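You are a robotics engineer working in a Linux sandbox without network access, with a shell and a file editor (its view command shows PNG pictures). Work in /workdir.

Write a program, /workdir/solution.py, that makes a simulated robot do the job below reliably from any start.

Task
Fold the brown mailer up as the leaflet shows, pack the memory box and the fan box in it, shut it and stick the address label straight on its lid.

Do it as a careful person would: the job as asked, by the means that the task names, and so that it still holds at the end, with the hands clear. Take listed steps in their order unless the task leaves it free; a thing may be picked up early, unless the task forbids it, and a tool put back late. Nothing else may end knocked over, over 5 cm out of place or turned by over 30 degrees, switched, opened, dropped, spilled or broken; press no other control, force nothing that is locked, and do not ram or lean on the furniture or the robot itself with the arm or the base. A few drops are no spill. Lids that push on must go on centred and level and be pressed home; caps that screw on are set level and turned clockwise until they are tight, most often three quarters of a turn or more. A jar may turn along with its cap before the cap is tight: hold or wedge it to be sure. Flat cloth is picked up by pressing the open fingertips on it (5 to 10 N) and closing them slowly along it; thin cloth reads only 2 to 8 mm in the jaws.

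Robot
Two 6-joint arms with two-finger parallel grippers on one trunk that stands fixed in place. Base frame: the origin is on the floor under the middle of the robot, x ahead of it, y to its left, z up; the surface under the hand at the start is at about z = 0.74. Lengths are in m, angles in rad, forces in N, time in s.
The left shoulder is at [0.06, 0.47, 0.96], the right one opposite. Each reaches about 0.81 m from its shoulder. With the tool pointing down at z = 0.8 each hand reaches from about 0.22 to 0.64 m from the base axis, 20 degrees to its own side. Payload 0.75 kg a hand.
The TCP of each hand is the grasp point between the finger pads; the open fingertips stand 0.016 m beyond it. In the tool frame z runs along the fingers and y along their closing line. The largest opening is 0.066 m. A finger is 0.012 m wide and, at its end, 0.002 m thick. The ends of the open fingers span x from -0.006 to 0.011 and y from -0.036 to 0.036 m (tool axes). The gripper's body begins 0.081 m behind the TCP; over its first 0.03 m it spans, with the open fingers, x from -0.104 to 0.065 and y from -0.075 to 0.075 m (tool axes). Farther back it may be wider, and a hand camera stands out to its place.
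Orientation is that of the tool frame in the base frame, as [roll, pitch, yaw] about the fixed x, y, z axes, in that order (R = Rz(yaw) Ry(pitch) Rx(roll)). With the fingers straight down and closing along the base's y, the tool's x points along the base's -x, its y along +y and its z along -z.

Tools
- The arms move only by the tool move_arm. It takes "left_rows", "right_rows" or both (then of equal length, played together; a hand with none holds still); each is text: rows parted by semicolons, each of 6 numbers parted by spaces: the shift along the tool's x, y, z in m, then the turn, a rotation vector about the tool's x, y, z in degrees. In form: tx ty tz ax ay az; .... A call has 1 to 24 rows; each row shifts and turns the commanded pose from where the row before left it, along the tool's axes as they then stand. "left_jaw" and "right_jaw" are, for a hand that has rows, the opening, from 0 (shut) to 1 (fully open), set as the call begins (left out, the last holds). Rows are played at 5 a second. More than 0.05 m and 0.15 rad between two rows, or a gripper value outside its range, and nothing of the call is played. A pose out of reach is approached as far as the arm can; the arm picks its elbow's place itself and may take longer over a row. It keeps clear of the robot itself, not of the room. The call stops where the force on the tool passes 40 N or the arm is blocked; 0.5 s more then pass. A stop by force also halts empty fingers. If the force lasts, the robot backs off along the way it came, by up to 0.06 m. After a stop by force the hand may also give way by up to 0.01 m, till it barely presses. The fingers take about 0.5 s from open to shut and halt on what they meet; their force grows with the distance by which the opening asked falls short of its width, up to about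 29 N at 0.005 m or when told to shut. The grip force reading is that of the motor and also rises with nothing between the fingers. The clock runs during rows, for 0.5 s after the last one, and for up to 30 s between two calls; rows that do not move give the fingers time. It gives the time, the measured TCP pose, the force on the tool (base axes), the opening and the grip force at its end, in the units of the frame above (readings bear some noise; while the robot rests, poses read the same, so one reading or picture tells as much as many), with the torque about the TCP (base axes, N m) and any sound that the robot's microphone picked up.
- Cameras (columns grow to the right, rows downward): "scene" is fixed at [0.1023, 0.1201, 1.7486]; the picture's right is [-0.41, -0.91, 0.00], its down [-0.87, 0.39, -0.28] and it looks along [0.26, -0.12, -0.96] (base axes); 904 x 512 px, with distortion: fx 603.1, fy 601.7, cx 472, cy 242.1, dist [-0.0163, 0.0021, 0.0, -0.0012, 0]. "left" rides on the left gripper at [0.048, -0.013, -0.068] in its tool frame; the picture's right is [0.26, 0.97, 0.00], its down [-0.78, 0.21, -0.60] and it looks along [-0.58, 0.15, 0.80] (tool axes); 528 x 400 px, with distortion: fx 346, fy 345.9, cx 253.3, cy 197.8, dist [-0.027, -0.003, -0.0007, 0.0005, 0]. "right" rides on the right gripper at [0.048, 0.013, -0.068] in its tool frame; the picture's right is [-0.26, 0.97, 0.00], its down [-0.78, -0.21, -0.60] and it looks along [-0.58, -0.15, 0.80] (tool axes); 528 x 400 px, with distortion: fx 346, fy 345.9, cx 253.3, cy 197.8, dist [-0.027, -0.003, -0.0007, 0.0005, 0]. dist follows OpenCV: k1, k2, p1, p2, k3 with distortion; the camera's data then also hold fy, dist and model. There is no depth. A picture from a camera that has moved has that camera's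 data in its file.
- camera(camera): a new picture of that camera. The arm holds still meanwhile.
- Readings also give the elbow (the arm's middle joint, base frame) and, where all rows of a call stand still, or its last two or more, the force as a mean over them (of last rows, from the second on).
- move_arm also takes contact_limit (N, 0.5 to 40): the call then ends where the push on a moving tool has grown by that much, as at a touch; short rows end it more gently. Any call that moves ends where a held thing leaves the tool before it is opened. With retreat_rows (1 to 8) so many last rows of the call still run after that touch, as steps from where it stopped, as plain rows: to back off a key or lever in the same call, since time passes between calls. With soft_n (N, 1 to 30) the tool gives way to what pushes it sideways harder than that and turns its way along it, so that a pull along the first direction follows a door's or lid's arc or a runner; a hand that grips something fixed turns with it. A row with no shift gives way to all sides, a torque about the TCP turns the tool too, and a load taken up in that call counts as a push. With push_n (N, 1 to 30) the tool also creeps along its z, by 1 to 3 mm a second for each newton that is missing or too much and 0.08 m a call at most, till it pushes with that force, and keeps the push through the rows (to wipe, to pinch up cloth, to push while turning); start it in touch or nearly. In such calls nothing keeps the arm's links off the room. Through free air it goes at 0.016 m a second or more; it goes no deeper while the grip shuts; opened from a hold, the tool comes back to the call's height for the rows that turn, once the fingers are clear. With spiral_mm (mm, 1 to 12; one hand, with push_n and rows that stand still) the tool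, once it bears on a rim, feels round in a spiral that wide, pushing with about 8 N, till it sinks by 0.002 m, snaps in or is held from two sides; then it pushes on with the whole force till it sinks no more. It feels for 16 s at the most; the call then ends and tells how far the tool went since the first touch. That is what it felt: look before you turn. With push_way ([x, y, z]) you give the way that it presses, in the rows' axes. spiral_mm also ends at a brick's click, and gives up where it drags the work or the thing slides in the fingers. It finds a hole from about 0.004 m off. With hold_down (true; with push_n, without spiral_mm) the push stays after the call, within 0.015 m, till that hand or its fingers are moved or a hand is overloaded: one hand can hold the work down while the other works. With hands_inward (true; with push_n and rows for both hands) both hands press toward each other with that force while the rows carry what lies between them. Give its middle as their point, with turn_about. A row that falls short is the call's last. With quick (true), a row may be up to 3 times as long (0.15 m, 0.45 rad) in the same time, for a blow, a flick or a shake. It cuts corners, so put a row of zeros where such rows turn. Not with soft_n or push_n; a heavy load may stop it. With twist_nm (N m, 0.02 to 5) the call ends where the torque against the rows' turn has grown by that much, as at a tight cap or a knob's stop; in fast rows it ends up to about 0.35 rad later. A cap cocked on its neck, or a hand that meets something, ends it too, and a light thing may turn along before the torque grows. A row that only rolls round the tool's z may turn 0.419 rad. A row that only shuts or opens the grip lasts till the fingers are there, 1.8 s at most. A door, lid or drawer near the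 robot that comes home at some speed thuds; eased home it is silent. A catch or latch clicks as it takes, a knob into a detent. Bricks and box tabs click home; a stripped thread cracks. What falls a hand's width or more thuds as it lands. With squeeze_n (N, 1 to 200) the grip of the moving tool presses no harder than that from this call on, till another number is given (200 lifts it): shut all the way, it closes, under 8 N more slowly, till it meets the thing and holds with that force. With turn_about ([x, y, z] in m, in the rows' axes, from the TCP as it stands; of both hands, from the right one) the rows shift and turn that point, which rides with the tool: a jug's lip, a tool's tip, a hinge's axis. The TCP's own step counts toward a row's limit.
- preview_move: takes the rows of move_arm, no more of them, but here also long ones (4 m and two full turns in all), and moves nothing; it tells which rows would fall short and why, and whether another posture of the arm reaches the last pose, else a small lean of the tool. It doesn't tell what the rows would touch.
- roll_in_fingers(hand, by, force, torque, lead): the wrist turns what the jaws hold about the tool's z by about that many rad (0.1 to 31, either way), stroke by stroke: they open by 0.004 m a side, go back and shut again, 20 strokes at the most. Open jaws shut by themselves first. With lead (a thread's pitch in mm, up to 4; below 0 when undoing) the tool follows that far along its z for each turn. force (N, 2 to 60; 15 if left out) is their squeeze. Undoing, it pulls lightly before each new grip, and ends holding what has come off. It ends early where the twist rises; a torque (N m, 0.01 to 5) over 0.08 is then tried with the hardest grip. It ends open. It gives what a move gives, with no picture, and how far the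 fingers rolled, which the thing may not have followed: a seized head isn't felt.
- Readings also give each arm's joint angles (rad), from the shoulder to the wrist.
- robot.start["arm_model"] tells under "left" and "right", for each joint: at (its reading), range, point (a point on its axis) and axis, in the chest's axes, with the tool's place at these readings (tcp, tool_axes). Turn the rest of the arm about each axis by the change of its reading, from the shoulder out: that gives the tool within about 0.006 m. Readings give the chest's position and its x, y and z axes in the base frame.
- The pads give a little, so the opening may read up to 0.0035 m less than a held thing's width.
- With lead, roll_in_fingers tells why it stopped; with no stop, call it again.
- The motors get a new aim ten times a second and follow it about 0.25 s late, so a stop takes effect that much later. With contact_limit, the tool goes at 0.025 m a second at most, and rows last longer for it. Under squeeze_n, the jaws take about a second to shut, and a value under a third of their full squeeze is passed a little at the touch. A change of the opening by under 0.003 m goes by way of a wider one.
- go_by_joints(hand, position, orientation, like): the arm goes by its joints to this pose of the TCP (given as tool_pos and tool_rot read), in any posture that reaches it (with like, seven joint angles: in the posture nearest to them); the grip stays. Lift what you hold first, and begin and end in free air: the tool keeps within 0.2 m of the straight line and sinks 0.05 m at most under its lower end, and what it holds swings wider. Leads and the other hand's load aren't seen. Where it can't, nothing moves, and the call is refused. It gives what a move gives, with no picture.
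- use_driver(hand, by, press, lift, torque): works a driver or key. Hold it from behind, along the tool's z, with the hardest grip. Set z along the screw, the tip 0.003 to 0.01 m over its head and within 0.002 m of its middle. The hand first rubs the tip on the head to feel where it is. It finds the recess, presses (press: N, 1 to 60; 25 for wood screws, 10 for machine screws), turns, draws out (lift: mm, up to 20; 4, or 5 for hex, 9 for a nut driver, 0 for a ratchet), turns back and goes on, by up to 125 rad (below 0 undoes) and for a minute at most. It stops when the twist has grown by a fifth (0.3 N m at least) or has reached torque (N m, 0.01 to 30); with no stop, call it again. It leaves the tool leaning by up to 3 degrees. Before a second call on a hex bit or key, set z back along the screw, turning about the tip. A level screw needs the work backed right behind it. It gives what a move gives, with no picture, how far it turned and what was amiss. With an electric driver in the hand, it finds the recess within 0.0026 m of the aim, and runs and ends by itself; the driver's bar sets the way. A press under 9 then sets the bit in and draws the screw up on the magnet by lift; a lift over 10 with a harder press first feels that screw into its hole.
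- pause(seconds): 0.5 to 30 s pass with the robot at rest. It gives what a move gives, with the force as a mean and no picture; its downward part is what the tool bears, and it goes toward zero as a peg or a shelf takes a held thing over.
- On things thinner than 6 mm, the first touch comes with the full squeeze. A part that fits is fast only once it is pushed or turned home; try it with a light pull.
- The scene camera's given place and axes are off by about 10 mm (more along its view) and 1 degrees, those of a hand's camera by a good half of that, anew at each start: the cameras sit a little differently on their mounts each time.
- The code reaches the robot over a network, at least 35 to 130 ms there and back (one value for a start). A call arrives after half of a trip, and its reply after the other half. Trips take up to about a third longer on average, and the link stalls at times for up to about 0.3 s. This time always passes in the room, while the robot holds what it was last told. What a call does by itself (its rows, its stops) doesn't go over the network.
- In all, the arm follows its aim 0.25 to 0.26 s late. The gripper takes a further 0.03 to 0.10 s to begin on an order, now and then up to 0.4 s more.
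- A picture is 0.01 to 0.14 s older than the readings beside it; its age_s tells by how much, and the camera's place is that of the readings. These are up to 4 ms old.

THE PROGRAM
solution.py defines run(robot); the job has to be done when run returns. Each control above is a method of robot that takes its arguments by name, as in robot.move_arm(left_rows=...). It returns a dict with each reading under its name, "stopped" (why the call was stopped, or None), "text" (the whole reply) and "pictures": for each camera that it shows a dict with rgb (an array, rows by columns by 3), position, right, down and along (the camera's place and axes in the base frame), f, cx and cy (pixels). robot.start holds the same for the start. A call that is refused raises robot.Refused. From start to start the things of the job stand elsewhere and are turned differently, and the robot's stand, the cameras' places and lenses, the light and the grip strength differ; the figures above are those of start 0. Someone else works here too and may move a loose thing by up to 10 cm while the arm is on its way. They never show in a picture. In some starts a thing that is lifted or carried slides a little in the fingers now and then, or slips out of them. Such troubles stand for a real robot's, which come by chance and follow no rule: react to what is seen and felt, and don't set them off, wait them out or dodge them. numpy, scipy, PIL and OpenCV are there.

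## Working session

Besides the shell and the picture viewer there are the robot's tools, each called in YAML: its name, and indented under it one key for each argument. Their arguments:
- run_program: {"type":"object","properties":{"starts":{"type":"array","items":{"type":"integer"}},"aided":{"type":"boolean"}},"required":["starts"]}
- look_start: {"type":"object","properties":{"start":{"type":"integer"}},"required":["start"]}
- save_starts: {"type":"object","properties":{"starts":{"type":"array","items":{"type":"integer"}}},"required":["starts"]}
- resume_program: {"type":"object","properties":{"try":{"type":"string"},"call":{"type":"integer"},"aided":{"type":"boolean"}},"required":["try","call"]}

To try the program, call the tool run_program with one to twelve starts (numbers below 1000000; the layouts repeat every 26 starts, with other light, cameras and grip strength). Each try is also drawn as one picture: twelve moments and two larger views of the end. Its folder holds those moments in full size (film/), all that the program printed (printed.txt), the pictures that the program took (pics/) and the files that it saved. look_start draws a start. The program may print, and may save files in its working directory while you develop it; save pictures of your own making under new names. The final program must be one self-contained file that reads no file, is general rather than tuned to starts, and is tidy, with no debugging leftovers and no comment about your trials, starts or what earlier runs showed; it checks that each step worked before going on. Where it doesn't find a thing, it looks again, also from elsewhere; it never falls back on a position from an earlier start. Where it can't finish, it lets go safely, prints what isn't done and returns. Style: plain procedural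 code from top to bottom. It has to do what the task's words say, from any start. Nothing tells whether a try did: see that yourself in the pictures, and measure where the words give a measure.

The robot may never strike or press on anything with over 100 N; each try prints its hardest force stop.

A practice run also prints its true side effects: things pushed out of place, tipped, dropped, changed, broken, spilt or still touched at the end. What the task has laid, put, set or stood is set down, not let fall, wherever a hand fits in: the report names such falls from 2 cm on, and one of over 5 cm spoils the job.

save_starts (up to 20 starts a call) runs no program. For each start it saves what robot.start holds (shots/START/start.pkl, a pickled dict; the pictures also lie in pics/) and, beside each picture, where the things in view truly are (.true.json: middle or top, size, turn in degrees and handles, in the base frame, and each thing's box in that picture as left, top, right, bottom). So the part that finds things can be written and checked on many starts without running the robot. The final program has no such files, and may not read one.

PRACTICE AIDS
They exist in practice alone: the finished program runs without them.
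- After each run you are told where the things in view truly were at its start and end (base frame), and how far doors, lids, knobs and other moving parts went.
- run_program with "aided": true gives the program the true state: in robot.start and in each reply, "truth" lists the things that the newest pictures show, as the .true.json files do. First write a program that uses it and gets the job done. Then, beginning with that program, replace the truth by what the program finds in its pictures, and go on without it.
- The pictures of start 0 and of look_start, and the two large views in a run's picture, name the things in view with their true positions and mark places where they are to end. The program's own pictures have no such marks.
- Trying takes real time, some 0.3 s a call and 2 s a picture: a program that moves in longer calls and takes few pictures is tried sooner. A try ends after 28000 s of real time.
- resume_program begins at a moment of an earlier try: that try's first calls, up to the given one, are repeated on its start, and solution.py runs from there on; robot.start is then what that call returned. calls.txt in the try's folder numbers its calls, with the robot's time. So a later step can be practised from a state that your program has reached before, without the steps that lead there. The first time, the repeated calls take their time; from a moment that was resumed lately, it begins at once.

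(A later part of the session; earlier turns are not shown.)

View /tmp/a.png

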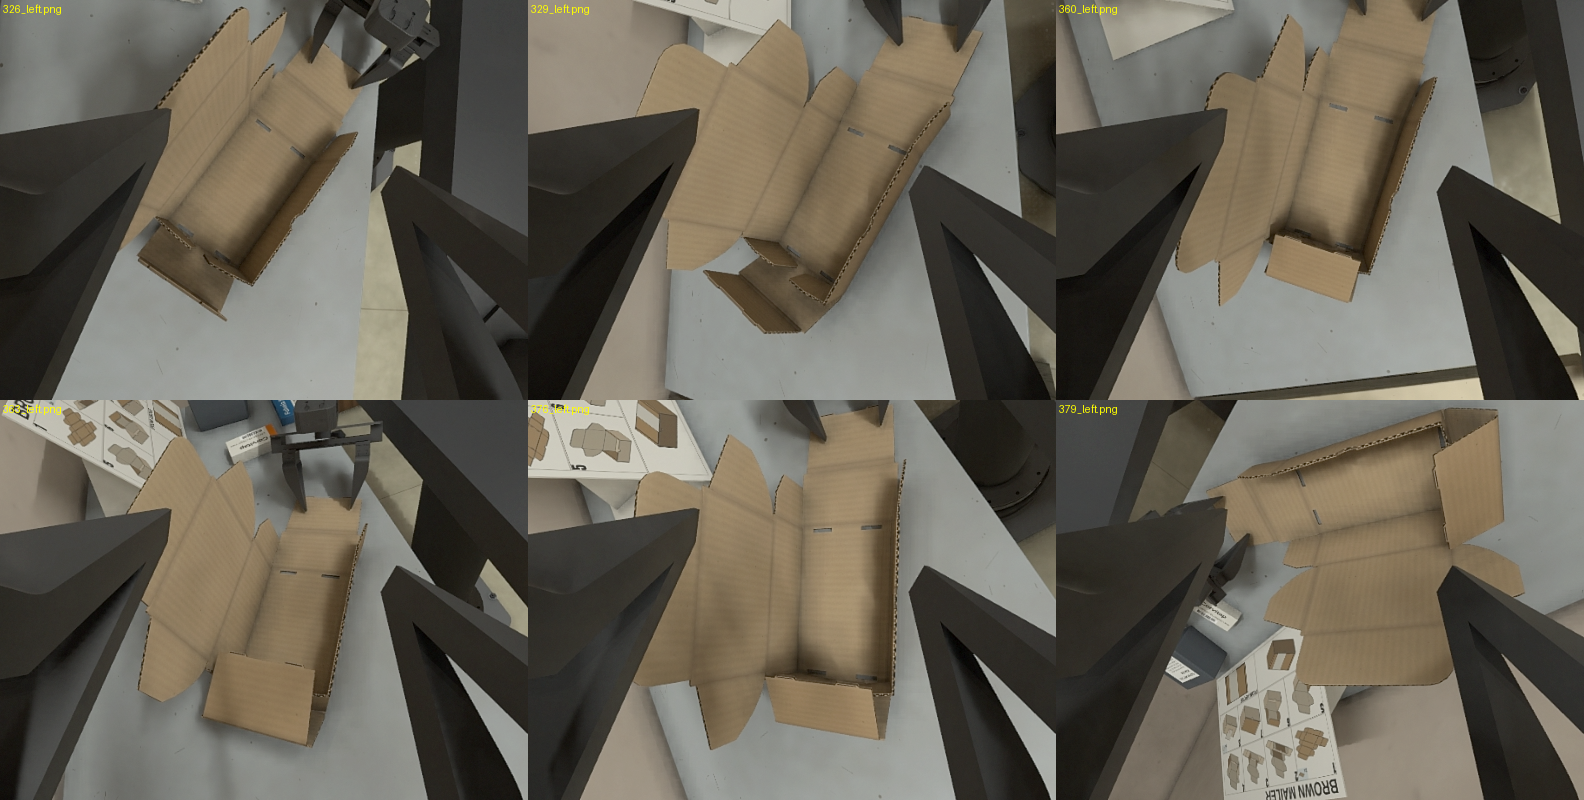

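```bash
cd /workdir && wc -l dev/*.py && cat dev/part_3see.py
```

```text
    17 dev/_e.py
    29 dev/calfit.py
    38 dev/calfit2.py
    50 dev/calfit3.py
    16 dev/caltest.py
     1 dev/calvals.py
   391 dev/core.py
    24 dev/data.py
   113 dev/dbg.py
     4 dev/ed.py
    57 dev/flatfit.py
    21 dev/geo.py
    18 dev/kin.py
    25 dev/layouts.py
     8 dev/mk.py
    85 dev/mock.py
    12 dev/mont.py
    52 dev/opt.py
    69 dev/part_1model.py
   176 dev/part_2travel.py
   341 dev/part_3see.py
   162 dev/part_4find.py
   108 dev/part_5boxes.py
   641 dev/part_6erect.py
   217 dev/part_7shut.py
   151 dev/part_8label.py
    36 dev/part_9run.py
    19 dev/roll.py
    15 dev/tc.py
    11 dev/top.py
    23 dev/tt.py
    14 dev/tv.py
  2944 total


# ---------------------------------------------------------------- seeing

def project(view, T, points):
    p = apply(T, points)
    return p[:, :2] / np.maximum(p[:, 2:], 8) @ view['lens'][:2, :2] + view['lens'][:2, 2]


def fill(image, pixels, value):
    cv2.fillConvexPoly(image, cv2.convexHull(np.int32(np.rint(16 * pixels))), value, shift=4)


def camera(view, errors=None):
    return true_pose(view['hand'], view['q'], errors) @ mount(view['hand'], errors)


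def develop(hand, picture):
    """A picture as warmth (red over blue) and whiteness, both as logarithms, and where no arm hides it."""
    lens = np.array([[picture['f'], 0, picture['cx']], [0, picture['fy'], picture['cy']], [0, 0, 1]])
    rgb = cv2.undistort(np.float32(picture['rgb']), lens, np.array(picture['dist'], float))
    red, _, blue = cv2.split(np.log(cv2.GaussianBlur(rgb, (0, 0), 0.7) + 2))
    view = {'hand': hand, 'lens': lens, 'colour': np.dstack([red - blue, np.minimum(red, blue)]),
            'q': backward(hand, stated_pose(picture) @ inv(arm[hand]['mount']), read_joints(hand))}
    view['brown'] = view['colour'] @ np.float32([1, 0.15])
    seen = np.ones(red.shape, np.uint8)
    for sign in (1, -1):
        fill(seen, project(view, inv(mount(hand)), (FINGER + (0, width(hand) / 2, 0)) * (1, sign, 1)), 0)
    other = apply(inv(camera(view)), arm_points(OTHER[hand], read_joints(OTHER[hand]), width(OTHER[hand])))
    for pixel, depth in zip(project(view, np.eye(4), other), other[:, 2]):
        if depth > 30:
            cv2.circle(seen, (int(pixel[0]), int(pixel[1])), int(12 * lens[0, 0] / depth), 0, -1)
    margin = 21 if 'brown' in mailer else 41
    view['seen'] = np.float32(cv2.erode(seen, np.ones((margin, margin), np.uint8)))
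    return view


TABLE_HALF = (255, 480)

# How things look from above: the height of their top, the likeness that counts as finding them,
# and patches with their warmth and whiteness over those of the table.
LOOKS = {
    'blank': (3, 0, [(outline, 0.5, 0) for *_, outline in PANELS.values()]),
    'table': (0, 0.2, [(oblong(-255, 255, -480, 480), -0.3, 0)]),
    'leaflet': (0, 0.3, [(oblong(-210, 210, 0, 70), 0, 0.4)]),
    'memory box': (17, 0.45, [(oblong(-70, 70, -10, 23), -1.4, -1.2), (oblong(-70, 70, -23, -10), 0, 0.3),
                              (oblong(-62, 26, 1, 12), -0.7, -0.4)]),
    'fan box': (22, 0.47, [(oblong(-47.5, -35, -26, 26), 1.8, -1.5), (oblong(-35, 47.5, -26, 26), 0.1, 0.6)]),
    'feeder': (75, 0.55, [(oblong(-38, 38, -57, 57), 0, 0.7), (oblong(-26, 26, -46, -24), 0, 0.3)]),
    'label': (0, 0.4, [(oblong(-38, 38, -57, 57), -0.5, 0.7), (oblong(-26, 26, -46, -24), -0.5, 0.3)])}


def contrast(colour, seen):
    def blur(image):
        return cv2.GaussianBlur(image, (0, 0), 2.5)

    seen = np.dstack([seen, seen])
    return np.tanh((colour - blur(colour * seen) / (blur(seen) + 1e-4)) * np.float32([4, 6])) * seen


def match(views, name, near, reach, turns, cell):
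    """Slides and turns a thing's look over the views, laid flat around a pose. Gives the likeness and the pose."""
    height, _, patches = LOOKS[name]
    r = int(max(np.hypot(*corner) for outline, *_ in patches for corner in outline) / cell) + 6
    n = r + np.int32(np.broadcast_to(reach, 2) / cell)
    drawing = np.zeros((10 * r + 5, 10 * r + 5, 2), np.float32)
    for outline, *colour in patches:
        fill(drawing, 5 * (np.array(outline) / cell + r) + 2, colour)
    drawing = cv2.resize(drawing, (2 * r + 1,) * 2, interpolation=cv2.INTER_AREA)
    drawing = contrast(drawing, np.ones_like(drawing[..., 0]))
    flat, count = 0, 0
    for view in views:
        warp = view['lens'] @ (inv(camera(view)) @ near @ shift(*-n * cell, height))[:3, [0, 1, 3]]
        colour, seen = (cv2.warpPerspective(view[key], warp * (cell, cell, 1), 2 * n + 1,
                                            flags=cv2.WARP_INVERSE_MAP + cv2.INTER_LINEAR)
                        for key in ('colour', 'seen'))
        seen = np.float32(seen > 0.99)
        flat, count = flat + contrast(colour, seen), count + seen
    flat /= np.maximum(count, 1)[..., None]
    found = []
    for angle in turns:
        turned = cv2.warpAffine(drawing, cv2.getRotationMatrix2D((r, r), -float(angle), 1), (2 * r + 1,) * 2)
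        _, score, _, place = cv2.minMaxLoc(cv2.matchTemplate(flat, turned, cv2.TM_CCORR))
        likeness = score / np.linalg.norm(turned) / np.linalg.norm(drawing)
        found.append((likeness, *(np.array(place) + r - n) * cell, angle))
    score, *place = max(found)
    return score, near @ spot(*place)


def search(views, name, near, reach, swing=180):
    score, rough = match(views, name, near, reach, np.arange(-swing, swing + 1, 6), 3)
    return score, match(views, name, rough, 9, np.arange(-6, 6.1, 0.5), 1)[1]


def rim(outline):
    """Points along a panel's edges, with the way that leads out of it."""
    points = []
    for a, b in zip(solid(outline, 0), np.roll(solid(outline, 0), -1, 0)):
        points += [(a + t * unit(b - a), np.cross(unit(b - a), UP)) for t in np.arange(2, np.linalg.norm(b - a) - 1, 4)]
    return np.array([(p, out) for p, out in points if abs(p[0]) < 233 or not 18 < abs(p[1]) < 41]).transpose(1, 0, 2)


RIMS = {name: rim(outline) for name, (*_, outline) in PANELS.items()}
BLANK = np.vstack([points[::3] for points, _ in RIMS.values()])


def silhouette(view, T, angles):
    mask = np.zeros_like(view['seen'])
    for name in PANELS:
        fill(mask, project(view, T @ panel(angles, name), SLABS[name]), 1)
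    return mask


def sample(image, pixels, order=1):
    return map_coordinates(image, [pixels[..., 1], pixels[..., 0]], order=order)


def edges(view, T, angles, reach):
    """Pairs points on the outline of the mailer, at T in the camera's frame, with the strongest edge of card nearby."""
    mask, pairs = silhouette(view, T, angles), []
    steps = np.arange(-reach - 1.5, reach + 1.6, 0.25)
    view['sought'] = 0
    for name, (points, out) in RIMS.items():
        P = T @ panel(angles, name)
        across = (project(view, P, points + np.cross(UP, out)) - project(view, P, points)) @ [[0, -1], [1, 0]]
        across /= np.linalg.norm(across, axis=1)[:, None] + 1e-9
        across, points = np.r_[across, -across], np.r_[points, points]
        upper = ((project(view, P, points + UP) - project(view, P, points)) * across).sum(1) > 0
        points = points + 3 * UP * upper[:, None]
        pixels = project(view, P, points)[:, None]
        free = ((sample(mask, pixels + across[:, None] * [[2.5], [5]], 0).max(1) == 0)
                & (sample(view['seen'], pixels + across[:, None] * steps[[0, -1], None], 0).min(1) > 0))
        points, across = points[free], across[free]
        lines = pixels[free] + across[:, None] * steps[:, None]
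        warmth = np.minimum(sample(view['brown'], lines), mailer.get('brown', np.inf))
        drop = warmth[:, :-12] - warmth[:, 12:] + warmth[:, 3:-9] - warmth[:, 9:-3]
        good = drop.max(1) > 0.2
        pairs.append((name, points[good], across[good], lines[good, 6 + drop[good].argmax(1)]))
        view['sought'] += len(points)
    return pairs


def misfit(view, T, angles, pairs):
    return np.concatenate([((project(view, T @ panel(angles, name), points) - found) * across).sum(1)
                           for name, points, across, found in pairs])


# ---------------------------------------------------------------- choosing where to look from

dice = np.random.default_rng(0)


def gaze(hand, eye, ray, roll):
    """The hand's pose with its camera at eye and the ray in the part of the picture that the fingers leave free."""
    C = tool(eye, roll, np.degrees(np.arccos(-unit(ray)[2])), heading(ray))
    return C @ turn((1, 0, 0), -8) @ turn((0, 1, 0), 3 * SIDE[hand]) @ inv(mount(hand))


def in_sight(hand, T, points):
    p = apply(inv(T @ mount(hand)), points)
    x, y = (p[:, :2] / np.maximum(p[:, 2:], 1)).T
    return np.mean((np.abs(x) < 0.7) & (np.abs(y) < 0.54) & ((y < -0.22 - 0.25 * SIDE[hand] * x) | (np.abs(x) < 0.27)))


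def viewpoints(hand, points, distances, tilt, count):
    """Poses in free air, with their joint angles, from which most of the points can be seen."""
    target, found = (points.min(0) + points.max(0)) / 2, []
    lean, toward = tilt * dice.random(30000) ** 0.6, dice.uniform(0, 360, 30000)
    ways = np.c_[sin(lean) * cos(toward), sin(lean) * sin(toward), cos(lean)]
    eyes = target + ways * dice.uniform(*distances, (30000, 1))
    for eye in eyes[np.linalg.norm(eyes - SHOULDER[hand], axis=1) < 660][:3000]:
        T = gaze(hand, eye, target - eye, dice.uniform(0, 360))
        q = joints_for(hand, T, np.array([0, 0, 1.4, 0, 1.4, 0]))
        if slack(q[None]) > 10 and q[4] > 0.3 and q[2] < 2.55 and abs(q[5]) < 2.7 and T[2, 3] > 120:
            found.append((in_sight(hand, T, points) + 0.2 * dice.random(), T, q))
            if len(found) == 4 * count:
                break
    found.sort(key=lambda entry: -entry[0])
    return list(islice(((T, q) for _, T, q in found if min(clearances(hand, [q]).values()) > 30), count))


def picture(hand):
    wait(0.5)
    return develop(hand, now['robot'].camera(camera=hand)['pictures'][hand])


def view_from(hand, T):
    with suppress(Failed):
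        travel(hand, T, 66)
    return picture(hand)


def view_of(hand, points, distances, tilt):
    for lean in (0, 15, 30, 45):
        options = viewpoints(hand, points, np.add(distances, (0, 2 * lean)), tilt + lean, 10)
        if options:
            return view_from(hand, min(options, key=lambda option: span(option[1], arm[hand]['q']))[0])
    raise Failed('the %s hand finds no place to look from' % hand)


# ---------------------------------------------------------------- following the mailer

def shrunk(view):
    """A view at a third of its size, with how much each pixel speaks for card. Brown beyond the table counts little."""
    card = np.clip((view['brown'] - mailer['brown'] + 0.16) / 0.07, -1, 1) * view['seen']
    card, seen = (cv2.blur(image, (3, 3))[::3, ::3].copy() for image in (card, view['seen']))
    lens, C = view['lens'] / [[3], [3], [1]], inv(things['table']) @ camera(view)
    rays = np.dstack([*np.indices(card.shape)[::-1], np.ones_like(card)]) @ (C[:3, :3] @ np.linalg.inv(lens)).T
    hits = C[:2, 3] + C[2, 3] * rays[..., :2] / np.maximum(-rays[..., 2:], 0.01)
    card[(card > 0) & np.any(np.abs(hits) > TABLE_HALF, axis=2)] *= 0.15
    return {'card': card, 'seen': seen, 'lens': lens, 'inverse': inv(camera(view))}


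def swaying():
    """The creases that give at a touch."""
    return ('lid',) if creases['left outer'] > 80 else ('back', 'front')


def state_of(x):
    return mailer['pose'] @ spot(*x[:3]), {name: creases[name] + change for name, change in zip(PANELS, x[3:])}


def changes(loose):
    return np.eye(3 + len(PANELS))[[0, 1, 2] + [3 + list(PANELS).index(name) for name in loose]] * np.r_[
        1, 1, 0.5, np.full(len(PANELS), 1.5)]


def rough_fits(views, loose, far):
    """Changes of the mailer's place and loose creases with which it covers much card in the views."""
    views, moves = [shrunk(view) for view in views], changes(dict.fromkeys([*loose, *swaying()]))
    reluctance = np.array([0.3 if name in loose else 4 for name in PANELS])

    @lru_cache(maxsize=None)
    def overlap(*x):
        M, angles = state_of(x)
        return sum(np.vdot(silhouette(view, view['inverse'] @ M, angles), view['card'])
                   for view in views) - reluctance @ np.abs(x[3:])

    def best(options):
        return max(options, key=lambda x: overlap(*x))

    def scan(x):
        for name, change in zip(loose, moves[3:]):
            options = [x + change * k for k in range(-96, 97, 6)]
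            x = best([x] + [option for option in options if -30 < state_of(option)[1][name] < 125])
        return x

    def climb(x):
        for step in (24, 12, 6, 3):
            for _ in range(8):
                last = x
                for change in step * moves:
                    x = best([x, x + change, x - change])
                if x is last:
                    break
        return x

    still = np.zeros(3 + len(PANELS))
    others = [climb(np.r_[dice.uniform(-90, 90, 2), yaw, still[3:]]) for yaw in (*range(-180, 180, 30), -10, 10) if far]
    others.sort(key=lambda x: abs(x[2]) - overlap(*x))
    return [still, scan(still), *[climb(scan(x)) for x in (climb(scan(still)), climb(still), *others[:3])]]


def fine_fit(views, loose, first):
    """Fits the mailer's outline to the edges nearby; gives the share of it that agrees, the pose and the angles."""
    leeway = [8 if name in loose else 2 if name in (*swaying(), 'back') else 0.4 for name in PANELS]
    spread = np.r_[300, 300, 300, leeway]
    x, inverses = first, [inv(camera(view)) for view in views]

    def misses(x):
        M, angles = state_of(x)
        return np.concatenate([misfit(view, C @ M, angles, found) for view, C, found in zip(views, inverses, pairs)])

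    def residuals(x):
        miss = misses(x)
        return np.r_[miss / (1 + (6 * miss / reach) ** 2) ** 0.25, (x - first) / spread]

    for reach in (9, 7, 5, 3, 2):
        M, angles = state_of(x)
        pairs = [edges(view, C @ M, angles, reach) for view, C in zip(views, inverses)]
        x = least_squares(residuals, x, max_nfev=5).x
    return np.sum(np.abs(misses(x)) < 1.5) / (30 + sum(view['sought'] for view in views)), x


def track(views, loose, far=False):
    fits = [fine_fit(views, loose, np.array(x)) for x in dict.fromkeys(map(tuple, rough_fits(views, loose, far)))]
    agreement, x = max(fits, key=lambda fit: fit[0] - 0.001 * (abs(fit[1][2]) + min(np.abs(fit[1][3:]).sum(), 20)))
    return agreement, *state_of(x)


def telling_views(loose):
    """Two poses, well apart, from which changes of the mailer's place and loose creases alter its outline most."""
    points = np.vstack([apply(placed(name), SLABS[name]) for name in PANELS])
    distance = 150 + 0.45 * np.linalg.norm(np.ptp(points, axis=0))
    options, gains, rays = viewpoints(L, points, (distance - 80, distance + 20), 45, 30), [], []
    if len(options) < 2:
        raise Failed('there is no place to look at the mailer from')
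    variants = [np.zeros(3 + len(PANELS)), *(6 * changes(loose)), *(-56 * changes(loose)[3:])]
    for T, _ in options:
        masks = [silhouette(mailer['frame'], inv(T @ mount(L)) @ M, angles) * mailer['frame']['seen']
                 for M, angles in map(state_of, variants)]
        gains.append(np.array([np.abs(mask - masks[0]).sum() for mask in masks[1:]]))
        rays.append((T @ mount(L))[:3, 2])

    def worth(pair):
        i, j = pair
        way = span(arm[L]['q'], options[i][1]) + span(options[i][1], options[j][1])
        return np.log(gains[i] + gains[j] + 8).sum() + 3 * min(np.linalg.norm(rays[i] - rays[j]), 0.7) - 0.12 * way

    return [options[i][0] for i in max(permutations(range(len(options)), 2), key=worth)]


def look(*loose):
    """Brings the mailer's pose and creases up to date; the loose ones may be anywhere."""
    views = []
    for enough in (0.72, 0.62, 0.52, 0.42):
        views = views[-2:] + [view_from(L, T) for T in telling_views(loose)]
        agreement, pose, angles = track(views, loose, len(views) > 2)
        if agreement > enough:
            mailer['pose'] = pose
            creases.update({name: angles[name] for name in (*loose, *swaying(), 'back')})
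            return
        loose = list(dict.fromkeys([*loose, *swaying()]))
    raise Failed('the mailer is not seen')


@contextmanager
def attempt(*loose):
    """One try at something. If it goes wrong the hands back off. A look then tells what became of the named panels."""
    now['tries'] -= 1
    if now['tries'] < 0:
        raise Failed('it did not work in several tries')
    try:
        yield
    except Failed as trouble:
        print('Trying again:', trouble)
        back_off(L)
        if 'holding' not in now:
            back_off(R)
    if loose:
        look(*[name for name in loose if name != 'floor'])
```

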